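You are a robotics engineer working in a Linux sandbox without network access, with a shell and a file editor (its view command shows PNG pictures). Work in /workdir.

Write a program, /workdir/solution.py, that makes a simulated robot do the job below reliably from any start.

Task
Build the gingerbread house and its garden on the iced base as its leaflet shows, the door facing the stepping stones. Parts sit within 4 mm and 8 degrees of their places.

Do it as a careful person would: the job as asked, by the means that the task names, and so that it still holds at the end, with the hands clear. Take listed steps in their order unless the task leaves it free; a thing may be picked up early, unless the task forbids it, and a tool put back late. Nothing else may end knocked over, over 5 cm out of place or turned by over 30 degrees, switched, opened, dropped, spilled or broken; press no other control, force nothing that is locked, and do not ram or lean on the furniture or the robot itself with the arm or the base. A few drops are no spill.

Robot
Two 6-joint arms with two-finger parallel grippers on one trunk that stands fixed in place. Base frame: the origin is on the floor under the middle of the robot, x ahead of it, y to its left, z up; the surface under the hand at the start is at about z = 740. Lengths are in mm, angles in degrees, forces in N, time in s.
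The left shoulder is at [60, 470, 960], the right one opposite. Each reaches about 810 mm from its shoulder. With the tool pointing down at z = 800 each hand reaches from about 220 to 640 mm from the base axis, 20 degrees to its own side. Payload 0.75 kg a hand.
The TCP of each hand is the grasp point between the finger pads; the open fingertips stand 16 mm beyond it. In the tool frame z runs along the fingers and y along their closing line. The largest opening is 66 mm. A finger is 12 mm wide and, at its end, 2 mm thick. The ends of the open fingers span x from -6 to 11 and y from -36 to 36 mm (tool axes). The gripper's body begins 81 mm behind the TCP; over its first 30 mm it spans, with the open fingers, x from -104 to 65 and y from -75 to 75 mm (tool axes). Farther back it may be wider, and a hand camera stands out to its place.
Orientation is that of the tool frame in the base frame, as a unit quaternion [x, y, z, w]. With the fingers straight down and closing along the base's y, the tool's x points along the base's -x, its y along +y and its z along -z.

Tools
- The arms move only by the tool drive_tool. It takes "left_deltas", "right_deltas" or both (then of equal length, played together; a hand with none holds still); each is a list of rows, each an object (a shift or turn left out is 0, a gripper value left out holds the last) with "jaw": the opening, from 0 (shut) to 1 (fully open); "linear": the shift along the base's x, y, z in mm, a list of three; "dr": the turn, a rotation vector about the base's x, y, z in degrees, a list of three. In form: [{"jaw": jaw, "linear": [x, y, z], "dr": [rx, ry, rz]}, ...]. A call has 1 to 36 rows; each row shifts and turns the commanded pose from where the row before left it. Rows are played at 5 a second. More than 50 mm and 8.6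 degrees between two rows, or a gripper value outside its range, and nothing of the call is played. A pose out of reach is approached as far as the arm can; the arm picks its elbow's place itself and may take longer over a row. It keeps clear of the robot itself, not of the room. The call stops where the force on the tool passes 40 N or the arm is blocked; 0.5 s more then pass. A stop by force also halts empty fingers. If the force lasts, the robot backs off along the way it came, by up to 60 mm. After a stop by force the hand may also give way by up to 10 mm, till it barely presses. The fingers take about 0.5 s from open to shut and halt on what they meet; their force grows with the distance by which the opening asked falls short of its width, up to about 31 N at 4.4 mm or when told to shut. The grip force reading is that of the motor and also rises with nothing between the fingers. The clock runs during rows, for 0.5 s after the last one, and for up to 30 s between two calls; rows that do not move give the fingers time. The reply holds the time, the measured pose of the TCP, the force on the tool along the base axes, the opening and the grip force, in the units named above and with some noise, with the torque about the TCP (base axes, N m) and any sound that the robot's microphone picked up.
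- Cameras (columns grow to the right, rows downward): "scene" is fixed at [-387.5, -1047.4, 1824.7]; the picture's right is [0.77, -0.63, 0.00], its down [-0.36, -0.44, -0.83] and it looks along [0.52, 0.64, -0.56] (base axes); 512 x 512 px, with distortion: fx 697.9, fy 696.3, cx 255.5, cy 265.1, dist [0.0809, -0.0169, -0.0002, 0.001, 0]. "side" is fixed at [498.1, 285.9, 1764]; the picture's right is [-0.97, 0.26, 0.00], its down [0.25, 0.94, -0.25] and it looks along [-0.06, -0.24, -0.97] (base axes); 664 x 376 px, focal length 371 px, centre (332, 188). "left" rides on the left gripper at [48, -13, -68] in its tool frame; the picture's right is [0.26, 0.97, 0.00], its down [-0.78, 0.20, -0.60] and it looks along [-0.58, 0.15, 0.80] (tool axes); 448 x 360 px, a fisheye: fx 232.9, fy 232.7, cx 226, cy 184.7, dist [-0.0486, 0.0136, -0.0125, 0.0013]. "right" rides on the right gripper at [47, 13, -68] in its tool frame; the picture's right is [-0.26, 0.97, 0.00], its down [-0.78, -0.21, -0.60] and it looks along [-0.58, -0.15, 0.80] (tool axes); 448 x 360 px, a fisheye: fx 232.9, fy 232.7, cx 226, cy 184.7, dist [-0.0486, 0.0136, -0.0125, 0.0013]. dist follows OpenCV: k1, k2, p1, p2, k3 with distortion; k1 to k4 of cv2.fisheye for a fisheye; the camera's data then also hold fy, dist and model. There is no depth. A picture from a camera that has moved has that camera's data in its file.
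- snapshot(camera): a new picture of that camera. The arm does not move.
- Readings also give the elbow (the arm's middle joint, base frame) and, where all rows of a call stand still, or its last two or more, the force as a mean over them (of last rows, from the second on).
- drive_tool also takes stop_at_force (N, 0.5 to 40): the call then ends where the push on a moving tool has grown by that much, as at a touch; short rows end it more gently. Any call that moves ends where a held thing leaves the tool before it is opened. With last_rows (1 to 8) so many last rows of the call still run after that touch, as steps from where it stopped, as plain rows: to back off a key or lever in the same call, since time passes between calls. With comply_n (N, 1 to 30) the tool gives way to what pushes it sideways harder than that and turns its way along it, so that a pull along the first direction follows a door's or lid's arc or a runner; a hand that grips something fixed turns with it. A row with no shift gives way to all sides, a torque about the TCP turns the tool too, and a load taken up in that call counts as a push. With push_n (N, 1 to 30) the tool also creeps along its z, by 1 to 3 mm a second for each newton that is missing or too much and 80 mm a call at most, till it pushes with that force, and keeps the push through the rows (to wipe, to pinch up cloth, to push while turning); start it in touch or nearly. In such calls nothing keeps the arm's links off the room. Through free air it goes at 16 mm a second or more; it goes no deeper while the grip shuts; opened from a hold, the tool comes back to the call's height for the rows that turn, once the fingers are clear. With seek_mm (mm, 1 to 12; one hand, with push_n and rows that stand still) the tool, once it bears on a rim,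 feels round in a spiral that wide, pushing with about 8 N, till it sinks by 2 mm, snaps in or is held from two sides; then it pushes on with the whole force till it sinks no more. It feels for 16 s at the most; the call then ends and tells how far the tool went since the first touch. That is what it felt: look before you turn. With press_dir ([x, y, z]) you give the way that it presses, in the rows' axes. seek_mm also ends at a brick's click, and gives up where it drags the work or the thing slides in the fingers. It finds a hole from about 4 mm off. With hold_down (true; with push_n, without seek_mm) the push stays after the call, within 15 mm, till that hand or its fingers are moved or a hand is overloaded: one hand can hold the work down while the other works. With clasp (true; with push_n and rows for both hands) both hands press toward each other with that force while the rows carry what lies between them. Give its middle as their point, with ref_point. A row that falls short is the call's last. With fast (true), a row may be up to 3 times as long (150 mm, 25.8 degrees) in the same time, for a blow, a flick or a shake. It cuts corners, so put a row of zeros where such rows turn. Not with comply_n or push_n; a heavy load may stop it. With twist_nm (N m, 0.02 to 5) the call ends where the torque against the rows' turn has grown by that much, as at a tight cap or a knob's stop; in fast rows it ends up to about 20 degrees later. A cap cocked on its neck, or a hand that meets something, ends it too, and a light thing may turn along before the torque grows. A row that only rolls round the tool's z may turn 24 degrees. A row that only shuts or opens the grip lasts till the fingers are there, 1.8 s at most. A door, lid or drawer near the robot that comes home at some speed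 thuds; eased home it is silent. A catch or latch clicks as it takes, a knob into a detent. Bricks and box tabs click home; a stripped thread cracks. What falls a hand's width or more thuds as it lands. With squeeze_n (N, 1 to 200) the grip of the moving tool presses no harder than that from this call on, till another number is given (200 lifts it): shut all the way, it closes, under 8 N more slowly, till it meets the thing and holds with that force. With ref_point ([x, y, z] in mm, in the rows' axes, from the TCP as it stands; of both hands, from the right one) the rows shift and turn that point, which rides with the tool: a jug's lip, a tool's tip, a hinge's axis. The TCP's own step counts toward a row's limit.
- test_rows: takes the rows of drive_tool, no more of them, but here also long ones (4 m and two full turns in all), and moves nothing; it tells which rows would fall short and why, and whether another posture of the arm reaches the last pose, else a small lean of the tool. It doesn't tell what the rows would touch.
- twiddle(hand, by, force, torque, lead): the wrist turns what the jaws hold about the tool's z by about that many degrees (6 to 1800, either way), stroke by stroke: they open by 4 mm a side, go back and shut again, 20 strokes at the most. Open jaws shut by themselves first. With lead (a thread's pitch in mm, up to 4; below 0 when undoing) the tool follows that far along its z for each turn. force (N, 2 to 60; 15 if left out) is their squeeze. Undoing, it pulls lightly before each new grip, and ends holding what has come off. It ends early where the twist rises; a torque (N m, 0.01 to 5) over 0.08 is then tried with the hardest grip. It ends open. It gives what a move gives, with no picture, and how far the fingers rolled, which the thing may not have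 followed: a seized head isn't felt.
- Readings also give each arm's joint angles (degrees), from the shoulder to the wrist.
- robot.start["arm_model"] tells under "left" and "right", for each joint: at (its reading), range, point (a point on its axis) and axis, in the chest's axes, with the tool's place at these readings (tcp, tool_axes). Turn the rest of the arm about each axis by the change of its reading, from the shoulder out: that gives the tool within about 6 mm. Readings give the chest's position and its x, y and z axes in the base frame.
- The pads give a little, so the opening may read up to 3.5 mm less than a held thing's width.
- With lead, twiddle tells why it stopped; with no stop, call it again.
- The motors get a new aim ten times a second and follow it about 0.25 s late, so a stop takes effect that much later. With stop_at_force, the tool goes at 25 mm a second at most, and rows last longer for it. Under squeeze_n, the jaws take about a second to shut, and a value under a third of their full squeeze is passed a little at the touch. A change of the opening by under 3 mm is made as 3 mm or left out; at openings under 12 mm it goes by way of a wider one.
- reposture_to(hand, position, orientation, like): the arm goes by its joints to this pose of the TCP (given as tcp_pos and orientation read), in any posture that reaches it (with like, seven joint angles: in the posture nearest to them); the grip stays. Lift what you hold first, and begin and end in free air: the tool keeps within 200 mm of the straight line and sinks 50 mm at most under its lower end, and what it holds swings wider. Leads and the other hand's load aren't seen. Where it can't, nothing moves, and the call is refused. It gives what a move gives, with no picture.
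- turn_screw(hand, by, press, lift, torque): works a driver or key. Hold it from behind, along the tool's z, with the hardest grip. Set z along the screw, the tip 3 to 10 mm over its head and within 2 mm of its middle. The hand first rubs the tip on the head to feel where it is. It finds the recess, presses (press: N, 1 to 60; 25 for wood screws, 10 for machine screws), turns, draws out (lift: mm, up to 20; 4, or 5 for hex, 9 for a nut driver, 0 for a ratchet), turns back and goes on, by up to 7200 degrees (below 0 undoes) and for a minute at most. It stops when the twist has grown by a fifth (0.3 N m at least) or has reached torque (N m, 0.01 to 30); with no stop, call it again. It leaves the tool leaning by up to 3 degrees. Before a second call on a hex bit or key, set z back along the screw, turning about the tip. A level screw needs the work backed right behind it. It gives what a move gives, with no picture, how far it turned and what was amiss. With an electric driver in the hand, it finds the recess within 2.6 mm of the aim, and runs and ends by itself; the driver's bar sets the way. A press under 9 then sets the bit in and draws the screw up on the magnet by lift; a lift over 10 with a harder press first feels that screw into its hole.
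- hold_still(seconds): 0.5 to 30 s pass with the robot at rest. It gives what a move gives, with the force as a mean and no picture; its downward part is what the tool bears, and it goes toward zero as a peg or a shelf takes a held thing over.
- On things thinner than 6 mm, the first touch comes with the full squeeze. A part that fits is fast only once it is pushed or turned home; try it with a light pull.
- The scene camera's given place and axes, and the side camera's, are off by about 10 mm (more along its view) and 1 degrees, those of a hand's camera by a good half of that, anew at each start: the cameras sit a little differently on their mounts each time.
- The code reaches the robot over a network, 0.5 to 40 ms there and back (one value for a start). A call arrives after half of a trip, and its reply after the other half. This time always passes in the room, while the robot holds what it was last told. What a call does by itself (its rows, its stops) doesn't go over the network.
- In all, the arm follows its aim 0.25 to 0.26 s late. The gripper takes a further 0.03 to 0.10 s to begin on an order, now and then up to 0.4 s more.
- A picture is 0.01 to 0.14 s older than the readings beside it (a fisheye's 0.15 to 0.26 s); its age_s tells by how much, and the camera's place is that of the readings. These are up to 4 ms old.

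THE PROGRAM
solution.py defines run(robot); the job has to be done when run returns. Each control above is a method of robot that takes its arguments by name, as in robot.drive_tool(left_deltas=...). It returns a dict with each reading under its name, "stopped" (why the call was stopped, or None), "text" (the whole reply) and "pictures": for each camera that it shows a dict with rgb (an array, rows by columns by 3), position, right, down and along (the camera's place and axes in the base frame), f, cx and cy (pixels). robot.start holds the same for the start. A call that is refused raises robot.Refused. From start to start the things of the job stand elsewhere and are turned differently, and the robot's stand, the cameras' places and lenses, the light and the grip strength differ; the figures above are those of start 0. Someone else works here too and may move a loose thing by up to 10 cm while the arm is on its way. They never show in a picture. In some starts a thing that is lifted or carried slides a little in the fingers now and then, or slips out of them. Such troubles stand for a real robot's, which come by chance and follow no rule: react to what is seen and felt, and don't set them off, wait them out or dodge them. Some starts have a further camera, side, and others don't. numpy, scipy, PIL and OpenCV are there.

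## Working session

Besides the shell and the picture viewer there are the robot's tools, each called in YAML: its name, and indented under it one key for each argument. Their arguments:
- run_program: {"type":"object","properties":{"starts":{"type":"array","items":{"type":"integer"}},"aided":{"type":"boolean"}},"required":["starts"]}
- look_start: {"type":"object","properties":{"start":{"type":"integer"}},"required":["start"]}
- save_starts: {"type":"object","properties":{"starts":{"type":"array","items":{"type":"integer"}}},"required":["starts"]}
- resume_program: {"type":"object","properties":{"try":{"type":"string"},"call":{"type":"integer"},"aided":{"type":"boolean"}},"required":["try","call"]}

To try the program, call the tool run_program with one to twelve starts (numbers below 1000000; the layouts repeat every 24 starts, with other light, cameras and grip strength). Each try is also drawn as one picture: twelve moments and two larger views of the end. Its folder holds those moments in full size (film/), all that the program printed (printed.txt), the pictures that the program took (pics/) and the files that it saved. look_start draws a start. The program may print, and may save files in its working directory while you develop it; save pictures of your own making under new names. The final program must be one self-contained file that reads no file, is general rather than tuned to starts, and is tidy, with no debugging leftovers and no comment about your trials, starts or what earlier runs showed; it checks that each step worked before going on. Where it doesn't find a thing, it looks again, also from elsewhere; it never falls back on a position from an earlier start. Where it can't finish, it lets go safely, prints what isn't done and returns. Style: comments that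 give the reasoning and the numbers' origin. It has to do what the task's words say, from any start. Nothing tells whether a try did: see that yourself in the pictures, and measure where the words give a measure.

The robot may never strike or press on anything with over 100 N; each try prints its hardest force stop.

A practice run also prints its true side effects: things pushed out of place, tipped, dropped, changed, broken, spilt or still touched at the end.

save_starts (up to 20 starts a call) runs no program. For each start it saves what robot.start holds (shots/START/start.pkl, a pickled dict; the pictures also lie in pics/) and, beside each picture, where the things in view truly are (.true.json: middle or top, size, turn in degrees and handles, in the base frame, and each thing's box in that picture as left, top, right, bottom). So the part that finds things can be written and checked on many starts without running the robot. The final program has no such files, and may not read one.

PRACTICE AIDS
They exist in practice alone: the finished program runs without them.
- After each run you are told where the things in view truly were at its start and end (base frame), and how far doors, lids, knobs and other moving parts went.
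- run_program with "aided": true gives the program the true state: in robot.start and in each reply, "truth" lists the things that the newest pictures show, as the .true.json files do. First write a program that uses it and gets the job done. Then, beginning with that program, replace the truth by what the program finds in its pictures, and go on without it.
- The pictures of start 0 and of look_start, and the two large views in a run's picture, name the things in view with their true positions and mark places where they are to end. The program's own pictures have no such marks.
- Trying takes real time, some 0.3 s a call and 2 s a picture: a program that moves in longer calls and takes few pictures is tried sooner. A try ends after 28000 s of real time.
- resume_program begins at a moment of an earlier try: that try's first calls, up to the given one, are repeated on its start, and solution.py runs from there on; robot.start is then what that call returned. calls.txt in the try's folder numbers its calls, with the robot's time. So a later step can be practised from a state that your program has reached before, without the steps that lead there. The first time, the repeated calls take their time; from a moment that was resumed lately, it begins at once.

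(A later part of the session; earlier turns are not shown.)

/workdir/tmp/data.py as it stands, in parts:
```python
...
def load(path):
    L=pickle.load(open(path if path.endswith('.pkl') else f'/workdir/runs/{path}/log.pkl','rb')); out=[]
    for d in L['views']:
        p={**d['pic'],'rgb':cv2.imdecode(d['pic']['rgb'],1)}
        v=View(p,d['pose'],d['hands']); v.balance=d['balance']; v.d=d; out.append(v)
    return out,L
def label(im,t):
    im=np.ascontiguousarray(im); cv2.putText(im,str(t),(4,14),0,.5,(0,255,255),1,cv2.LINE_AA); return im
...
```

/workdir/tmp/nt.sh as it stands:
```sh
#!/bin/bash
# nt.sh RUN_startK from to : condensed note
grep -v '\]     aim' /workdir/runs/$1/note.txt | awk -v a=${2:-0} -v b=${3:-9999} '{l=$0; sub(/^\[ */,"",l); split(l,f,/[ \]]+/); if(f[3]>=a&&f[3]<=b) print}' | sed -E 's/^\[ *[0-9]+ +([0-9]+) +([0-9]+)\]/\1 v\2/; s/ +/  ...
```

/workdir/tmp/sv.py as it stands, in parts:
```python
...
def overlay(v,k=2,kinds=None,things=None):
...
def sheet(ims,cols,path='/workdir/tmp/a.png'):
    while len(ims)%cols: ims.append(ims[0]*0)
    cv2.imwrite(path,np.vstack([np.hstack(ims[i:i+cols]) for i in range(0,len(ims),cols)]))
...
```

run_program:
  starts: [100,101,102,103,104,105,106,107,108,109,110,111]
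  aided: true

```text
start 100: the program ran to its end; ended at 1751 s after 1270 calls; force stops 0; side effects: none; picture: runs/028_start100/film.png
truly, at the start (base frame, mm): iced base middle [506.0, 42.0, 749.0], turned 92.0 degrees; side wall middle [536.0, 318.0, 775.0], turned -81.0 degrees; footed tree half middle [449.0, 350.0, 779.0], turned -81.0 degrees; pointed tree half middle [462.0, 261.0, 782.0], turned -81.0 degrees; side wall middle [577.0, 324.0, 775.0], turned -81.0 degrees; footed tree half middle [503.0, 267.0, 779.0], turned -81.0 degrees; pointed tree half middle [489.0, 356.0, 782.0], turned -81.0 degrees; door gable middle [658.0, 336.0, 791.0], turned -81.0 degrees; window gable middle [617.0, 330.0, 791.0], turned -81.0 degrees; chocolate fence middle [405.0, 364.0, 764.0], turned -81.0 degrees; chocolate fence middle [415.0, 299.0, 764.0], turned -81.0 degrees; chocolate fence middle [425.0, 234.0, 764.0], turned -81.0 degrees; lollipop middle [324.0, -1.0, 747.0], turned 147.0 degrees; roof panel middle [547.0, -183.0, 755.0], turned -24.0 degrees; lollipop middle [680.0, -104.0, 747.0], turned -105.0 degrees; roof panel middle [658.0, -200.0, 755.0], turned 0.0 degrees
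truly, at the end (base frame, mm): iced base middle [337.0, 43.0, 749.0], turned 94.0 degrees; side wall middle [314.0, -36.0, 779.0], turned 5.0 degrees; footed tree half middle [272.0, 129.0, 782.0], turned -86.0 degrees; pointed tree half middle [273.0, 129.0, 795.0], turned 4.0 degrees; side wall middle [308.0, 48.0, 779.0], turned 5.0 degrees; footed tree half middle [348.0, 134.0, 782.0], turned -86.0 degrees; pointed tree half middle [349.0, 134.0, 795.0], turned -175.0 degrees; door gable middle [351.0, 10.0, 803.0], turned -86.0 degrees; window gable middle [271.0, 3.0, 803.0], turned -85.0 degrees; chocolate fence middle [405.0, 364.0, 764.0], turned -81.0 degrees; chocolate fence middle [415.0, 299.0, 764.0], turned -81.0 degrees; chocolate fence middle [425.0, 234.0, 764.0], turned -81.0 degrees; lollipop middle [395.0, -36.0, 776.0], turned 59.0 degrees; roof panel middle [308.0, 43.0, 832.0], turned 94.0 degrees; lollipop middle [680.0, -104.0, 747.0], turned -105.0 degrees; roof panel middle [313.0, -30.0, 832.0], turned -86.0 degrees
Looking again: no lollipop can be reached.
Looking again: no lollipop can be reached.
Looking again: no lollipop can be reached.

start 101: the program ran to its end; ended at 1288 s after 904 calls; force stops 0; side effects: house fir up1 is still touched; picture: runs/028_start101/film.png
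truly, at the start (base frame, mm): iced base middle [544.0, 73.0, 749.0], turned -89.0 degrees; side wall middle [486.0, 367.0, 775.0], turned -90.0 degrees; footed tree half middle [403.0, 411.0, 779.0], turned -90.0 degrees; pointed tree half middle [404.0, 321.0, 782.0], turned -90.0 degrees; side wall middle [527.0, 367.0, 775.0], turned -90.0 degrees; footed tree half middle [445.0, 322.0, 779.0], turned -90.0 degrees; pointed tree half middle [444.0, 412.0, 782.0], turned -90.0 degrees; door gable middle [609.0, 368.0, 791.0], turned -90.0 degrees; window gable middle [568.0, 368.0, 791.0], turned -90.0 degrees; chocolate fence middle [362.0, 432.0, 764.0], turned -90.0 degrees; chocolate fence middle [363.0, 366.0, 764.0], turned -90.0 degrees; chocolate fence middle [363.0, 300.0, 764.0], turned -90.0 degrees; lollipop middle [368.0, 126.0, 747.0], turned 61.0 degrees; roof panel middle [553.0, -154.0, 755.0], turned 2.0 degrees; lollipop middle [402.0, 184.0, 747.0], turned -169.0 degrees; roof panel middle [675.0, -192.0, 755.0], turned 6.0 degrees
truly, at the end (base frame, mm): iced base middle [367.0, 103.0, 749.0], turned -93.0 degrees; side wall middle [400.0, 176.0, 779.0], turned 177.0 degrees; footed tree half middle [346.0, 13.0, 782.0], turned 87.0 degrees; pointed tree half middle [314.0, 287.0, 1002.0], turned 145.0 degrees; side wall middle [395.0, 93.0, 779.0], turned -3.0 degrees; footed tree half middle [420.0, 9.0, 782.0], turned -92.0 degrees; pointed tree half middle [444.0, 412.0, 782.0], turned -90.0 degrees; door gable middle [357.0, 136.0, 803.0], turned 87.0 degrees; window gable middle [438.0, 132.0, 803.0], turned 87.0 degrees; chocolate fence middle [362.0, 432.0, 764.0], turned -90.0 degrees; chocolate fence middle [362.0, 366.0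, 764.0], turned -90.0 degrees; chocolate fence middle [363.0, 300.0, 764.0], turned -90.0 degrees; lollipop middle [307.0, -84.0, 747.0], turned -62.0 degrees; roof panel middle [393.0, 98.0, 832.0], turned -93.0 degrees; lollipop middle [227.0, -62.0, 747.0], turned 88.0 degrees; roof panel middle [398.0, 171.0, 832.0], turned 87.0 degrees
Looking again: no free way for the right arm.
The roof is not at its place.
Looking again: no free spot for the pointed tree.
Looking again: no free spot for the pointed tree.

start 102: the program ran to its end; ended at 2870 s after 2100 calls; force stops 0; side effects: house pop1 is still touched; picture: runs/028_start102/film.png
truly, at the start (base frame, mm): iced base middle [509.0, 30.0, 749.0], turned -94.0 degrees; side wall middle [462.0, 342.0, 775.0], turned -94.0 degrees; footed tree half middle [383.0, 393.0, 779.0], turned -94.0 degrees; pointed tree half middle [377.0, 303.0, 782.0], turned -94.0 degrees; side wall middle [503.0, 339.0, 775.0], turned -94.0 degrees; footed tree half middle [418.0, 300.0, 779.0], turned -94.0 degrees; pointed tree half middle [424.0, 390.0, 782.0], turned -94.0 degrees; door gable middle [584.0, 334.0, 791.0], turned -94.0 degrees; window gable middle [544.0, 337.0, 791.0], turned -94.0 degrees; chocolate fence middle [343.0, 416.0, 764.0], turned -94.0 degrees; chocolate fence middle [339.0, 351.0, 764.0], turned -94.0 degrees; chocolate fence middle [335.0, 285.0, 764.0], turned -94.0 degrees; lollipop middle [582.0, -364.0, 741.0], turned 166.0 degrees; roof panel middle [578.0, -215.0, 755.0], turned -5.0 degrees; lollipop middle [325.0, -135.0, 747.0], turned 176.0 degrees; roof panel middle [722.0, -279.0, 755.0], turned -111.0 degrees
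truly, at the end (base frame, mm): iced base middle [345.0, 86.0, 749.0], turned -99.0 degrees; side wall middle [386.0, 157.0, 779.0], turned 171.0 degrees; footed tree half middle [314.0, 0.0, 782.0], turned 81.0 degrees; pointed tree half middle [387.0, -11.0, 795.0], turned 170.0 degrees; side wall middle [372.0, 74.0, 779.0], turned -9.0 degrees; footed tree half middle [387.0, -12.0, 782.0], turned 80.0 degrees; pointed tree half middle [314.0, -1.0, 795.0], turned 171.0 degrees; door gable middle [340.0, 121.0, 803.0], turned 80.0 degrees; window gable middle [419.0, 109.0, 803.0], turned 81.0 degrees; chocolate fence middle [343.0, 416.0, 764.0], turned -94.0 degrees; chocolate fence middle [339.0, 351.0, 764.0], turned -94.0 degrees; chocolate fence middle [334.0, 287.0, 764.0], turned -93.0 degrees; lollipop middle [524.0, 185.0, 748.0], turned 50.0 degrees; roof panel middle [374.0, 78.0, 832.0], turned -99.0 degrees; lollipop middle [326.0, 201.0, 765.0], turned -139.0 degrees; roof panel middle [388.0, 151.0, 832.0], turned 81.0 degrees
The lollipop is not at its place.
The lollipop is not at its place.
Looking again: the lollipop is no longer where it was.
The lollipop is not at its place.
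Looking again: no lollipop can be reached.
The lollipop is not at its place.
The lollipop is not at its place.
The lollipop is not at its place.
Looking again: the left hand has lost its load.

start 103: the program ran to its end; ended at 2402 s after 1840 calls; force stops 0; side effects: house fir up2 is still touched; picture: runs/028_start103/film.png
truly, at the start (base frame, mm): iced base middle [552.0, -20.0, 749.0], turned 22.0 degrees; side wall middle [570.0, 287.0, 775.0], turned -81.0 degrees; footed tree half middle [482.0, 319.0, 779.0], turned -81.0 degrees; pointed tree half middle [496.0, 230.0, 782.0], turned -81.0 degrees; side wall middle [610.0, 294.0, 775.0], turned -81.0 degrees; footed tree half middle [536.0, 237.0, 779.0], turned -81.0 degrees; pointed tree half middle [522.0, 326.0, 782.0], turned -81.0 degrees; door gable middle [691.0, 306.0, 791.0], turned -81.0 degrees; window gable middle [651.0, 300.0, 791.0], turned -81.0 degrees; chocolate fence middle [438.0, 334.0, 764.0], turned -81.0 degrees; chocolate fence middle [448.0, 269.0, 764.0], turned -81.0 degrees; chocolate fence middle [458.0, 204.0, 764.0], turned -81.0 degrees; lollipop middle [590.0, -344.0, 747.0], turned 9.0 degrees; roof panel middle [615.0, -239.0, 755.0], turned 0.0 degrees; lollipop middle [322.0, -270.0, 747.0], turned 114.0 degrees; roof panel middle [708.0, -266.0, 755.0], turned -1.0 degrees
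truly, at the end (base frame, mm): iced base middle [386.0, 2.0, 749.0], turned 25.0 degrees; side wall middle [304.0, -5.0, 779.0], turned 115.0 degrees; footed tree half middle [475.0, 24.0, 782.0], turned -157.0 degrees; pointed tree half middle [444.0, 90.0, 795.0], turned 115.0 degrees; side wall middle [379.0, 30.0, 779.0], turned -65.0 degrees; footed tree half middle [444.0, 91.0, 782.0], turned 25.0 degrees; pointed tree half middle [282.0, -316.0, 998.0], turned -145.0 degrees; door gable middle [358.0, -24.0, 803.0], turned -154.0 degrees; window gable middle [325.0, 49.0, 803.0], turned 25.0 degrees; chocolate fence middle [341.0, 334.0, 764.0], turned -82.0 degrees; chocolate fence middle [350.0, 268.0, 764.0], turned -82.0 degrees; chocolate fence middle [359.0, 203.0, 764.0], turned -82.0 degrees; lollipop middle [334.0, -81.0, 776.0], turned -155.0 degrees; roof panel middle [437.0, 0.0, 794.0], turned 148.0 degrees; lollipop middle [412.0, -67.0, 765.0], turned -13.0 degrees; roof panel middle [308.0, -3.0, 832.0], turned -155.0 degrees
Looking again: the base is no longer where it was.
Looking again: the left arm did not get there: stopped in row 1 (left hand): the arm was blocked (hand on something outside); the commanded pose is now the measured one.
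The lollipop is not at its place.
The lollipop is not at its place.
The pointed tree is not at its place.
The candy stick is not at its place.
The roof is not at its place.
Looking again: no free spot for the pointed tree.
Looking again: no free spot for the pointed tree.
The stem is not at its place.
Looking again: no free spot for the pointed tree.

start 104: the program ran to its end; ended at 1339 s after 972 calls; force stops 0; side effects: house roof2 is still touched; picture: runs/028_start104/film.png
truly, at the start (base frame, mm): iced base middle [552.0, -70.0, 749.0], turned -90.0 degrees; side wall middle [539.0, 187.0, 775.0], turned -89.0 degrees; footed tree half middle [456.0, 231.0, 779.0], turned -89.0 degrees; pointed tree half middle [457.0, 141.0, 782.0], turned -89.0 degrees; side wall middle [580.0, 187.0, 775.0], turned -89.0 degrees; footed tree half middle [498.0, 141.0, 779.0], turned -89.0 degrees; pointed tree half middle [497.0, 231.0, 782.0], turned -89.0 degrees; door gable middle [662.0, 189.0, 791.0], turned -89.0 degrees; window gable middle [621.0, 188.0, 791.0], turned -89.0 degrees; chocolate fence middle [415.0, 251.0, 764.0], turned -89.0 degrees; chocolate fence middle [416.0, 185.0, 764.0], turned -89.0 degrees; chocolate fence middle [417.0, 119.0, 764.0], turned -89.0 degrees; lollipop middle [568.0, -312.0, 747.0], turned 21.0 degrees; roof panel middle [334.0, -48.0, 755.0], turned 63.0 degrees; lollipop middle [336.0, -193.0, 748.0], turned -59.0 degrees; roof panel middle [675.0, -340.0, 755.0], turned 12.0 degrees
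truly, at the end (base frame, mm): iced base middle [314.0, -68.0, 749.0], turned -94.0 degrees; side wall middle [347.0, 7.0, 779.0], turned 176.0 degrees; footed tree half middle [308.0, 227.0, 779.0], turned -88.0 degrees; pointed tree half middle [311.0, 137.0, 782.0], turned -88.0 degrees; side wall middle [342.0, -77.0, 779.0], turned -4.0 degrees; footed tree half middle [352.0, 139.0, 779.0], turned -88.0 degrees; pointed tree half middle [349.0, 229.0, 782.0], turned -88.0 degrees; door gable middle [304.0, -33.0, 803.0], turned -94.0 degrees; window gable middle [385.0, -38.0, 803.0], turned -93.0 degrees; chocolate fence middle [272.0, 247.0, 764.0], turned -88.0 degrees; chocolate fence middle [274.0, 181.0, 764.0], turned -88.0 degrees; chocolate fence middle [276.0, 115.0, 764.0], turned -88.0 degrees; lollipop middle [568.0, -312.0, 747.0], turned 21.0 degrees; roof panel middle [341.0, -72.0, 832.0], turned -93.0 degrees; lollipop middle [340.0, -367.0, 747.0], turned -90.0 degrees; roof panel middle [347.0, 1.0, 896.0], turned 86.0 degrees
Looking again: the roof is no longer where it was.
Looking again: the base is no longer where it was.
Looking again: the base is no longer where it was.

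start 105: the program ran to its end; ended at 3328 s after 2421 calls; force stops 1, the hardest at 40 N; side effects: none; picture: runs/028_start105/film.png
truly, at the start (base frame, mm): iced base middle [447.0, -7.0, 749.0], turned 178.0 degrees; side wall middle [533.0, 222.0, 775.0], turned -88.0 degrees; footed tree half middle [449.0, 264.0, 779.0], turned -88.0 degrees; pointed tree half middle [452.0, 174.0, 782.0], turned -88.0 degrees; side wall middle [574.0, 223.0, 775.0], turned -88.0 degrees; footed tree half middle [493.0, 175.0, 779.0], turned -88.0 degrees; pointed tree half middle [490.0, 265.0, 782.0], turned -88.0 degrees; door gable middle [656.0, 226.0, 791.0], turned -88.0 degrees; window gable middle [615.0, 224.0, 791.0], turned -88.0 degrees; chocolate fence middle [408.0, 283.0, 764.0], turned -88.0 degrees; chocolate fence middle [410.0, 218.0, 764.0], turned -88.0 degrees; chocolate fence middle [412.0, 152.0, 764.0], turned -88.0 degrees; lollipop middle [309.0, -244.0, 747.0], turned 160.0 degrees; roof panel middle [561.0, -233.0, 755.0], turned 1.0 degrees; lollipop middle [383.0, -214.0, 747.0], turned 15.0 degrees; roof panel middle [687.0, -319.0, 755.0], turned 160.0 degrees
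truly, at the end (base frame, mm): iced base middle [355.0, -2.0, 749.0], turned 177.0 degrees; side wall middle [347.0, -29.0, 779.0], turned 87.0 degrees; footed tree half middle [262.0, -53.0, 782.0], turned 176.0 degrees; pointed tree half middle [267.0, 21.0, 795.0], turned -94.0 degrees; side wall middle [431.0, -34.0, 779.0], turned -93.0 degrees; footed tree half middle [266.0, 22.0, 782.0], turned -4.0 degrees; pointed tree half middle [263.0, -54.0, 795.0], turned 86.0 degrees; door gable middle [391.0, 9.0, 803.0], turned -2.0 degrees; window gable middle [387.0, -72.0, 803.0], turned -3.0 degrees; chocolate fence middle [269.0, 85.0, 768.0], turned 176.0 degrees; chocolate fence middle [331.0, 81.0, 768.0], turned 176.0 degrees; chocolate fence middle [456.0, 73.0, 768.0], turned -3.0 degrees; lollipop middle [356.0, 48.0, 776.0], turned 19.0 degrees; roof panel middle [352.0, -29.0, 832.0], turned 177.0 degrees; lollipop middle [408.0, 25.0, 765.0], turned 126.0 degrees; roof panel middle [446.0, -38.0, 820.0], turned 44.0 degrees
The lollipop is not at its place.
The lollipop is not at its place.
The roof is not at its place.
Looking again: the left arm did not get there: stopped in row 1 (left hand): the force on the tool passed its limit at 40 N (the readings are from after the stop); the commanded pose is now the measured one.
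The lollipop is not at its place.
The candy stick is not at its place.
The roof is not at its place.

start 106: the program ran to its end; ended at 2999 s after 2179 calls; force stops 0; side effects: house pop2 on the floor; picture: runs/028_start106/film.png
truly, at the start (base frame, mm): iced base middle [509.0, -70.0, 749.0], turned -90.0 degrees; side wall middle [487.0, 214.0, 775.0], turned -95.0 degrees; footed tree half middle [409.0, 265.0, 779.0], turned -95.0 degrees; pointed tree half middle [402.0, 176.0, 782.0], turned -95.0 degrees; side wall middle [528.0, 210.0, 775.0], turned -95.0 degrees; footed tree half middle [443.0, 172.0, 779.0], turned -95.0 degrees; pointed tree half middle [450.0, 262.0, 782.0], turned -95.0 degrees; door gable middle [610.0, 204.0, 791.0], turned -95.0 degrees; window gable middle [569.0, 207.0, 791.0], turned -95.0 degrees; chocolate fence middle [370.0, 290.0, 764.0], turned -95.0 degrees; chocolate fence middle [365.0, 224.0, 764.0], turned -95.0 degrees; chocolate fence middle [360.0, 158.0, 764.0], turned -95.0 degrees; lollipop middle [277.0, 54.0, 747.0], turned 119.0 degrees; roof panel middle [552.0, -299.0, 755.0], turned 4.0 degrees; lollipop middle [642.0, -230.0, 747.0], turned 161.0 degrees; roof panel middle [758.0, -384.0, 755.0], turned -39.0 degrees
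truly, at the end (base frame, mm): iced base middle [319.0, -22.0, 749.0], turned -94.0 degrees; side wall middle [352.0, 52.0, 779.0], turned -4.0 degrees; footed tree half middle [295.0, -111.0, 782.0], turned 86.0 degrees; pointed tree half middle [372.0, -116.0, 795.0], turned 177.0 degrees; side wall middle [345.0, -32.0, 779.0], turned -4.0 degrees; footed tree half middle [370.0, -116.0, 782.0], turned -94.0 degrees; pointed tree half middle [296.0, -111.0, 795.0], turned 176.0 degrees; door gable middle [309.0, 12.0, 803.0], turned -94.0 degrees; window gable middle [389.0, 6.0, 803.0], turned -94.0 degrees; chocolate fence middle [245.0, 79.0, 768.0], turned 86.0 degrees; chocolate fence middle [232.0, -109.0, 768.0], turned 85.0 degrees; chocolate fence middle [236.0, -46.0, 768.0], turned 86.0 degrees; lollipop middle [273.0, 66.0, 776.0], turned -36.0 degrees; roof panel middle [345.0, -28.0, 832.0], turned -94.0 degrees; lollipop middle [591.0, -736.0, 8.0], turned -38.0 degrees; roof panel middle [352.0, 46.0, 832.0], turned 86.0 degrees
Looking again: the right arm did not get there: stopped in row 10 (right hand): the held thing left the tool; the commanded pose is now the measured one.
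Looking again: the lollipop is no longer where it was.
The lollipop is not at its place.
Looking again: the lollipop is no longer where it was.
Looking again: no lollipop can be found.
Looking again: no lollipop can be found.

start 107: the program ran to its end; ended at 1239 s after 837 calls; force stops 0; side effects: house roof2 is still touched; picture: runs/028_start107/film.png
truly, at the start (base frame, mm): iced base middle [556.0, -12.0, 749.0], turned 2.0 degrees; side wall middle [444.0, 262.0, 775.0], turned -101.0 degrees; footed tree half middle [372.0, 322.0, 779.0], turned -101.0 degrees; pointed tree half middle [355.0, 234.0, 782.0], turned -101.0 degrees; side wall middle [484.0, 254.0, 775.0], turned -101.0 degrees; footed tree half middle [395.0, 226.0, 779.0], turned -101.0 degrees; pointed tree half middle [413.0, 314.0, 782.0], turned -101.0 degrees; door gable middle [564.0, 238.0, 791.0], turned -101.0 degrees; window gable middle [524.0, 246.0, 791.0], turned -101.0 degrees; chocolate fence middle [336.0, 351.0, 764.0], turned -101.0 degrees; chocolate fence middle [323.0, 286.0, 764.0], turned -101.0 degrees; chocolate fence middle [310.0, 222.0, 764.0], turned -101.0 degrees; lollipop middle [336.0, -30.0, 747.0], turned 89.0 degrees; roof panel middle [322.0, -149.0, 755.0], turned 148.0 degrees; lollipop middle [551.0, -179.0, 747.0], turned 108.0 degrees; roof panel middle [743.0, -273.0, 755.0], turned -14.0 degrees
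truly, at the end (base frame, mm): iced base middle [352.0, 34.0, 749.0], turned 0.0 degrees; side wall middle [276.0, 62.0, 779.0], turned 90.0 degrees; footed tree half middle [372.0, 322.0, 779.0], turned -101.0 degrees; pointed tree half middle [355.0, 234.0, 782.0], turned -101.0 degrees; side wall middle [358.0, 61.0, 779.0], turned -90.0 degrees; footed tree half middle [395.0, 226.0, 779.0], turned -101.0 degrees; pointed tree half middle [413.0, 314.0, 782.0], turned -101.0 degrees; door gable middle [318.0, 21.0, 803.0], turned 180.0 degrees; window gable middle [317.0, 101.0, 803.0], turned -180.0 degrees; chocolate fence middle [336.0, 351.0, 764.0], turned -101.0 degrees; chocolate fence middle [323.0, 286.0, 764.0], turned -101.0 degrees; chocolate fence middle [310.0, 222.0, 764.0], turned -101.0 degrees; lollipop middle [557.0, -290.0, 747.0], turned 25.0 degrees; roof panel middle [354.0, 63.0, 832.0], turned 1.0 degrees; lollipop middle [551.0, -179.0, 747.0], turned 108.0 degrees; roof panel middle [282.0, 61.0, 896.0], turned -169.0 degrees
Looking again: the base is no longer where it was.
Looking again: the base is no longer where it was.
Looking again: the base is no longer where it was.

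start 108: the program ran to its end; ended at 1991 s after 1292 calls; force stops 0; side effects: house fir low2 broken; house fir low2 is still touched; picture: runs/028_start108/film.png
truly, at the start (base frame, mm): iced base middle [566.0, 28.0, 749.0], turned -84.0 degrees; side wall middle [584.0, 294.0, 775.0], turned -89.0 degrees; footed tree half middle [501.0, 338.0, 779.0], turned -89.0 degrees; pointed tree half middle [503.0, 248.0, 782.0], turned -89.0 degrees; side wall middle [625.0, 295.0, 775.0], turned -89.0 degrees; footed tree half middle [543.0, 248.0, 779.0], turned -89.0 degrees; pointed tree half middle [542.0, 338.0, 782.0], turned -89.0 degrees; door gable middle [707.0, 296.0, 791.0], turned -89.0 degrees; window gable middle [666.0, 296.0, 791.0], turned -89.0 degrees; chocolate fence middle [459.0, 358.0, 764.0], turned -89.0 degrees; chocolate fence middle [461.0, 292.0, 764.0], turned -89.0 degrees; chocolate fence middle [462.0, 226.0, 764.0], turned -89.0 degrees; lollipop middle [259.0, -157.0, 747.0], turned 78.0 degrees; roof panel middle [596.0, -199.0, 755.0], turned 3.0 degrees; lollipop middle [391.0, 135.0, 747.0], turned -65.0 degrees; roof panel middle [706.0, -201.0, 755.0], turned -5.0 degrees
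truly, at the end (base frame, mm): iced base middle [335.0, 15.0, 749.0], turned -95.0 degrees; side wall middle [370.0, 88.0, 779.0], turned -5.0 degrees; footed tree half middle [496.0, 338.0, 779.0], turned -88.0 degrees; pointed tree half middle [498.0, 248.0, 782.0], turned -88.0 degrees; side wall middle [362.0, 5.0, 779.0], turned -5.0 degrees; footed tree half middle [282.0, -309.0, 969.0], turned -145.0 degrees; pointed tree half middle [536.0, 339.0, 782.0], turned -88.0 degrees; door gable middle [326.0, 51.0, 803.0], turned 85.0 degrees; window gable middle [407.0, 43.0, 803.0], turned -95.0 degrees; chocolate fence middle [459.0, 358.0, 764.0], turned -88.0 degrees; chocolate fence middle [461.0, 292.0, 764.0], turned -88.0 degrees; chocolate fence middle [463.0, 226.0, 764.0], turned -88.0 degrees; lollipop middle [259.0, -157.0, 747.0], turned 78.0 degrees; roof panel middle [364.0, 10.0, 832.0], turned -95.0 degrees; lollipop middle [261.0, 215.0, 747.0], turned -63.0 degrees; roof panel middle [371.0, 84.0, 832.0], turned 85.0 degrees
Not built in: footed tree, footed tree, pointed tree, pointed tree, stem, lollipop, lollipop, cap, fence, fence, fence.

start 109: the program ran to its end; ended at 3236 s after 2383 calls; force stops 0; side effects: house pop2 is still touched; picture: runs/028_start109/film.png
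truly, at the start (base frame, mm): iced base middle [527.0, -49.0, 749.0], turned -179.0 degrees; side wall middle [532.0, 215.0, 775.0], turned -103.0 degrees; footed tree half middle [462.0, 277.0, 779.0], turned -103.0 degrees; pointed tree half middle [442.0, 189.0, 782.0], turned -103.0 degrees; side wall middle [572.0, 206.0, 775.0], turned -103.0 degrees; footed tree half middle [482.0, 180.0, 779.0], turned -103.0 degrees; pointed tree half middle [502.0, 268.0, 782.0], turned -103.0 degrees; door gable middle [652.0, 187.0, 791.0], turned -103.0 degrees; window gable middle [612.0, 196.0, 791.0], turned -103.0 degrees; chocolate fence middle [427.0, 306.0, 764.0], turned -103.0 degrees; chocolate fence middle [412.0, 242.0, 764.0], turned -103.0 degrees; chocolate fence middle [397.0, 177.0, 764.0], turned -103.0 degrees; lollipop middle [307.0, -306.0, 747.0], turned 15.0 degrees; roof panel middle [545.0, -286.0, 755.0], turned -16.0 degrees; lollipop middle [348.0, -72.0, 747.0], turned -28.0 degrees; roof panel middle [661.0, -316.0, 755.0], turned 4.0 degrees
truly, at the end (base frame, mm): iced base middle [348.0, -24.0, 749.0], turned 178.0 degrees; side wall middle [340.0, -52.0, 779.0], turned -92.0 degrees; footed tree half middle [259.0, -4.0, 782.0], turned 178.0 degrees; pointed tree half middle [259.0, -5.0, 795.0], turned 88.0 degrees; side wall middle [423.0, -55.0, 779.0], turned -92.0 degrees; footed tree half middle [256.0, -78.0, 782.0], turned -1.0 degrees; pointed tree half middle [255.0, -79.0, 795.0], turned -92.0 degrees; door gable middle [384.0, -13.0, 803.0], turned -2.0 degrees; window gable middle [380.0, -94.0, 803.0], turned -2.0 degrees; chocolate fence middle [284.0, 302.0, 764.0], turned -102.0 degrees; chocolate fence middle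 [270.0, 237.0, 764.0], turned -102.0 degrees; chocolate fence middle [256.0, 172.0, 764.0], turned -102.0 degrees; lollipop middle [537.0, -380.0, 747.0], turned -36.0 degrees; roof panel middle [345.0, -50.0, 832.0], turned 177.0 degrees; lollipop middle [293.0, 306.0, 983.0], turned 37.0 degrees; roof panel middle [419.0, -57.0, 832.0], turned -3.0 degrees
The lollipop is not at its place.
The lollipop is not at its place.
The roof is not at its place.
The lollipop is not at its place.
Looking again: the lollipop is no longer where it was.
Looking again: the lollipop is no longer where it was.
The lollipop is not at its place.
Looking again: the left arm did not get there: stopped in row 10 (left hand): the held thing left the tool; the commanded pose is now the measured one.

start 110: the program ran to its end; ended at 931 s after 655 calls; force stops 0; side effects: none; picture: runs/028_start110/film.png
truly, at the start (base frame, mm): iced base middle [538.0, 37.0, 749.0], turned -93.0 degrees; side wall middle [492.0, 326.0, 775.0], turned -77.0 degrees; footed tree half middle [402.0, 351.0, 779.0], turned -77.0 degrees; pointed tree half middle [423.0, 263.0, 782.0], turned -77.0 degrees; side wall middle [532.0, 335.0, 775.0], turned -77.0 degrees; footed tree half middle [463.0, 272.0, 779.0], turned -77.0 degrees; pointed tree half middle [442.0, 360.0, 782.0], turned -77.0 degrees; door gable middle [612.0, 354.0, 791.0], turned -77.0 degrees; window gable middle [572.0, 345.0, 791.0], turned -77.0 degrees; chocolate fence middle [358.0, 361.0, 764.0], turned -77.0 degrees; chocolate fence middle [373.0, 297.0, 764.0], turned -77.0 degrees; chocolate fence middle [388.0, 233.0, 764.0], turned -77.0 degrees; lollipop middle [369.0, -248.0, 747.0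], turned 159.0 degrees; roof panel middle [251.0, -91.0, 755.0], turned -173.0 degrees; lollipop middle [545.0, -181.0, 747.0], turned 95.0 degrees; roof panel middle [683.0, -274.0, 755.0], turned -152.0 degrees
truly, at the end (base frame, mm): iced base middle [315.0, 10.0, 749.0], turned -101.0 degrees; side wall middle [357.0, 81.0, 779.0], turned 168.0 degrees; footed tree half middle [402.0, 351.0, 779.0], turned -77.0 degrees; pointed tree half middle [423.0, 263.0, 782.0], turned -77.0 degrees; side wall middle [341.0, -2.0, 779.0], turned -11.0 degrees; footed tree half middle [463.0, 272.0, 779.0], turned -77.0 degrees; pointed tree half middle [442.0, 360.0, 782.0], turned -77.0 degrees; door gable middle [612.0, 354.0, 791.0], turned -77.0 degrees; window gable middle [389.0, 31.0, 803.0], turned -100.0 degrees; chocolate fence middle [358.0, 361.0, 764.0], turned -77.0 degrees; chocolate fence middle [373.0, 297.0, 764.0], turned -77.0 degrees; chocolate fence middle [388.0, 233.0, 764.0], turned -77.0 degrees; lollipop middle [369.0, -248.0, 747.0], turned 159.0 degrees; roof panel middle [276.0, -189.0, 755.0], turned 89.0 degrees; lollipop middle [545.0, -181.0, 747.0], turned 95.0 degrees; roof panel middle [683.0, -274.0, 755.0], turned -152.0 degrees
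Looking again: no door gable can be found.
Looking again: no door gable can be found.
Looking again: no door gable can be found.

start 111: the program ran to its end; ended at 990 s after 702 calls; force stops 0; side effects: house roof2 is still touched; picture: runs/028_start111/film.png
truly, at the start (base frame, mm): iced base middle [531.0, -86.0, 749.0], turned 175.0 degrees; side wall middle [478.0, 223.0, 775.0], turned -84.0 degrees; footed tree half middle [392.0, 259.0, 779.0], turned -84.0 degrees; pointed tree half middle [401.0, 170.0, 782.0], turned -84.0 degrees; side wall middle [519.0, 227.0, 775.0], turned -84.0 degrees; footed tree half middle [442.0, 174.0, 779.0], turned -84.0 degrees; pointed tree half middle [433.0, 264.0, 782.0], turned -84.0 degrees; door gable middle [600.0, 236.0, 791.0], turned -84.0 degrees; window gable middle [560.0, 232.0, 791.0], turned -84.0 degrees; chocolate fence middle [349.0, 276.0, 764.0], turned -84.0 degrees; chocolate fence middle [356.0, 210.0, 764.0], turned -84.0 degrees; chocolate fence middle [363.0, 145.0, 764.0], turned -84.0 degrees; lollipop middle [292.0, -256.0, 747.0], turned 82.0 degrees; roof panel middle [589.0, -319.0, 755.0], turned 106.0 degrees; lollipop middle [215.0, -337.0, 747.0], turned 152.0 degrees; roof panel middle [758.0, -368.0, 755.0], turned 167.0 degrees
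truly, at the end (base frame, mm): iced base middle [359.0, -13.0, 749.0], turned 174.0 degrees; side wall middle [350.0, -40.0, 779.0], turned -95.0 degrees; footed tree half middle [392.0, 259.0, 779.0], turned -84.0 degrees; pointed tree half middle [401.0, 170.0, 782.0], turned -84.0 degrees; side wall middle [433.0, -48.0, 779.0], turned -95.0 degrees; footed tree half middle [442.0, 174.0, 779.0], turned -84.0 degrees; pointed tree half middle [433.0, 264.0, 782.0], turned -84.0 degrees; door gable middle [396.0, -4.0, 803.0], turned -5.0 degrees; window gable middle [388.0, -84.0, 803.0], turned -5.0 degrees; chocolate fence middle [349.0, 276.0, 764.0], turned -84.0 degrees; chocolate fence middle [356.0, 210.0, 764.0], turned -84.0 degrees; chocolate fence middle [363.0, 145.0, 764.0], turned -84.0 degrees; lollipop middle [292.0, -256.0, 747.0], turned 82.0 degrees; roof panel middle [355.0, -38.0, 833.0], turned 174.0 degrees; lollipop middle [215.0, -337.0, 747.0], turned 152.0 degrees; roof panel middle [427.0, -47.0, 894.0], turned -6.0 degrees
Looking again: the base is no longer where it was.
Looking again: the base is no longer where it was.
Looking again: the base is no longer where it was.
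```

```bash
cd /workdir; for k in 104 107 111 103; do echo == $k; tmp/nt.sh 028_start$k | grep -B4 -A0 "no longer where" | cut -c1-190 | head -14; done
```

```text
== 104
948 v158 gauge v2 try0 m0.45 n215 [0.8 -0.1 -0.7 0 -1.8 -0] AT [1.1 -0.2 -0.5 0.5 1.9 -0.3]
955 v160 verify SEATED roof [338 -76 834]m0.86 n311 [-1.3 -0.6 -0.4 0.1 -0.3 0.4]
960 v161 inspect roof [668 -348 755]m0.94 n232 [-2.2 -1.2 -1.8 0.2 -0.3 -0]
968 v162 pick False roof [668 -348 755] right tilt 37 gap 45.1 slack 23
978 v164 inspect TROUBLE the roof is no longer where it was [('inspect', 2385)]
--
1171 v196 pregrasp m0.79 n210 [-1.7 0.3 0.7 0.3 -0.2 -0.6]
1181 v196 closed 17.5/19 force 5.9 [1.7 -0.5 0.6 0.1 -0.1 0.2]
1184 v197 gauge v1 try0 m0.53 n80 [-1.8 0.6 0.7 0.1 0.8 -0.8] 
1184 v197 pick True roof [752 -347 775] right tilt 46 gap 17.3 slack 11
1191 v198 sight_base TROUBLE the base is no longer where it was [('sight_base', 2163)]
--
1302 v218 confirm stem [312 12 781] 0.35 False m0.43 n80 [0.5 0.2 0.6 1.2 -0.3 -0.1] 2
1317 v220 confirm stem [423 -246 769] 0.35 False m0.30 n158 [0.1 -0.1 -0.1 0 -0.3 0.5] 2
== 107
1028 v149 pregrasp m0.74 n219 [-1.3 1.2 -0.6 0.1 -0.1 -0.1]
1039 v149 closed 17.5/19 force 6.0 [-0.1 -1.2 0.4 0.2 0 0.1]
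1042 v150 gauge v1 try0 m0.42 n123 [-0.6 -0 1.2 -0.8 -2.3 -0.8] 
1042 v150 pick True roof [742 -274 774] right tilt 46 gap 17.5 slack 3
1053 v151 sight_base TROUBLE the base is no longer where it was [('sight_base', 2163)]
--
1150 v167 sight_base m0.58 n77 [2.4 0.7 0.1] | m0.69 n91 [0.5 0.1 0.2]
1150 v167 verify SEATED wall [361 61 778]m0.14 n152 [2.4 0.8 -0.2 -4.7 -0.1 -0.1]
1150 v167 review done
1150 v167 take_stock missing []
1161 v168 sight_base TROUBLE the base is no longer where it was [('sight_base', 2163)]
--
1225 v180 verify SEATED wall [277 61 778]m0.64 n153 [-0.5 1.2 -0.7 1.1 0.1 0.1]
1225 v180 verify SEATED wall [361 61 778]m0.45 n76 [-0.6 0.2 -0.1 -2.8 -0.1 -0.6]
== 111
773 v132 pregrasp m0.89 n215 [0.4 0.2 0.1 0.1 0.7 -0]
783 v132 closed 17.4/19 force 6.9 [-0.2 0.7 -1.3 -0.1 -0.1 -0]
786 v133 gauge v1 try0 m0.61 n150 [0.2 -0.1 1 -0.4 -0.2 -0.5] 
786 v133 pick True roof [585 -368 778] right tilt 33 gap 17.1 slack 27
798 v134 sight_base TROUBLE the base is no longer where it was [('sight_base', 2163)]
--
873 v147 verify SEATED wall [349 -41 779]m0.47 n112 [-0.5 0.1 0.1 1.5 0.2 0.2]
873 v147 verify SEATED wall [433 -49 779]m0.68 n132 [0.1 -0 -0.9 -0.7 0.2 -0.1]
873 v147 review done
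873 v147 take_stock missing []
881 v148 sight_base TROUBLE the base is no longer where it was [('sight_base', 2163)]
--
974 v163 verify SEATED wall [349 -41 779]m0.33 n114 [-0.3 -0.8 -0.4 2.5 0.5 3]
974 v163 verify SEATED wall [433 -49 779]m0.69 n132 [0.5 0.3 -0.5 0.2 -0 -0.3]
== 103
190 v31 confirm stem [636 -366 763] 0.72 True m0.85 n65 [0 -0.1 -0.1 0.2 -0.9 0] 1
190 v31 prepare missing [] ['base [549 -19 749]', 'leaflet [888 -50 875]', 'rack [566 288 746]', 'block [490 -289 749]', 'roof [612 -239 757]', 'roof [705 -265 758]', 'ca
211 v32 drag rack [466 287 746] [-100 0 -0]
220 v34 find_holder rack [466 287 746] 8
227 v35 drag TROUBLE the base is no longer where it was [('drag', 2274)]
--
2039 v389 verify SEATED footed tree [472 25 783]m0.51 n212 [0.5 0.2 0.5 -0.4 0.3 -2.3]
2044 v390 verify SEATED footed tree [440 93 783]m0.66 n128 [0 0.2 0.1 0.1 0 0]
2062 v393 verify UNSEATED candy stick [319 5 844]m0.73 n207 [-0.2 -0.1 0.1 0 0.6 0.2]
2062 v393 verify SEATED roof [306 -2 834]m0.64 n220 [-2.1 -0.5 -0 -0.3 0 0.3]
2069 v394 sight_base TROUBLE the base is no longer where it was [('sight_base', 2163)]
--
2082 v396 verify SEATED door gable [357 -23 803]m0.56 n325 [-1.5 1 0.2 -1.1 -0.1 0.1]
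2082 v396 verify SEATED window gable [323 49 803]m0.51 n137 [1.4 -0.6 0.6 0.1 -0.2 -0.5]
```

```bash
cd /workdir/tmp; cat sv.py | head -40; cat > ov.py <<'EOF'
"ov.py RUN:view,view RUN:view.. : overlays of whole views"
from sv import *
ims=[]
for a in sys.argv[1:]:
    r,ids=a.split(':'); V,L=load(r)
    for i in map(int,ids.split(',')): ims.append(label(overlay(V[i],1.5 if sum(x.count(',')+1 for x in sys.argv[1:])<=4 else 1),'%s %d %s'%(r,i,V[i].d['arm'])))
sheet(ims,2 if len(ims)<=4 else 3)
EOF
python3 ov.py 028_start104:197 028_start107:150 028_start111:133 028_start103:34
```

```text
"sv.py RUN_startK i j k ... : views with the believed things drawn in"
from data import *
import sys
def overlay(v,k=2,kinds=None,things=None):
    im=cv2.resize(bgr(v),None,fx=k,fy=k,interpolation=cv2.INTER_CUBIC)
    T=things or [Thing(a,p) for a,p,_,_ in v.d['things']]
    for t in T:
        if t.kind=='leaflet' or (kinds and t.kind not in kinds): continue
        for c in EDGES[t.kind]:
            tr=Trace(v,c,t,t.pose,[o for o in T if o is not t])
            for p in tr.pixels: cv2.circle(im,(int((p[0]+.5)*k*16-8),int((p[1]+.5)*k*16-8)),16,(255,0,0) if t.kind in HOLDERS else (0,255,0),-1,cv2.LINE_AA,4)
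    return im
def crop(v,im,P,k,r):
    p=(v.project(np.array([P],float))[0]+.5)*k; return cv2.getRectSubPix(im,(2*r,2*r),(float(p[0]),float(p[1])))
def sheet(ims,cols,path='/workdir/tmp/a.png'):
    while len(ims)%cols: ims.append(ims[0]*0)
    cv2.imwrite(path,np.vstack([np.hstack(ims[i:i+cols]) for i in range(0,len(ims),cols)]))
if __name__=='__main__':
    V,L=load(sys.argv[1]); a=sys.argv[2:]; z=0
    if a[0].startswith('z'): z=float(a.pop(0)[1:])
    ims=[]
    for i in map(int,a):
        v=V[i]
        if z:
            im=overlay(v,z); held=[Thing(a,p) for a,p,_,h in v.d['things'] if h]
            P=held[0].centre if held else apply(v.pose@inverse(v.d['mount']),[0,0,45])
            im=crop(v,im,P,z,240)
        else: im=overlay(v,1.5)
        ims.append(label(im,'%d %s'%(i,v.d['arm'])))
    sheet(ims,min(len(ims),3 if z else 2))
```

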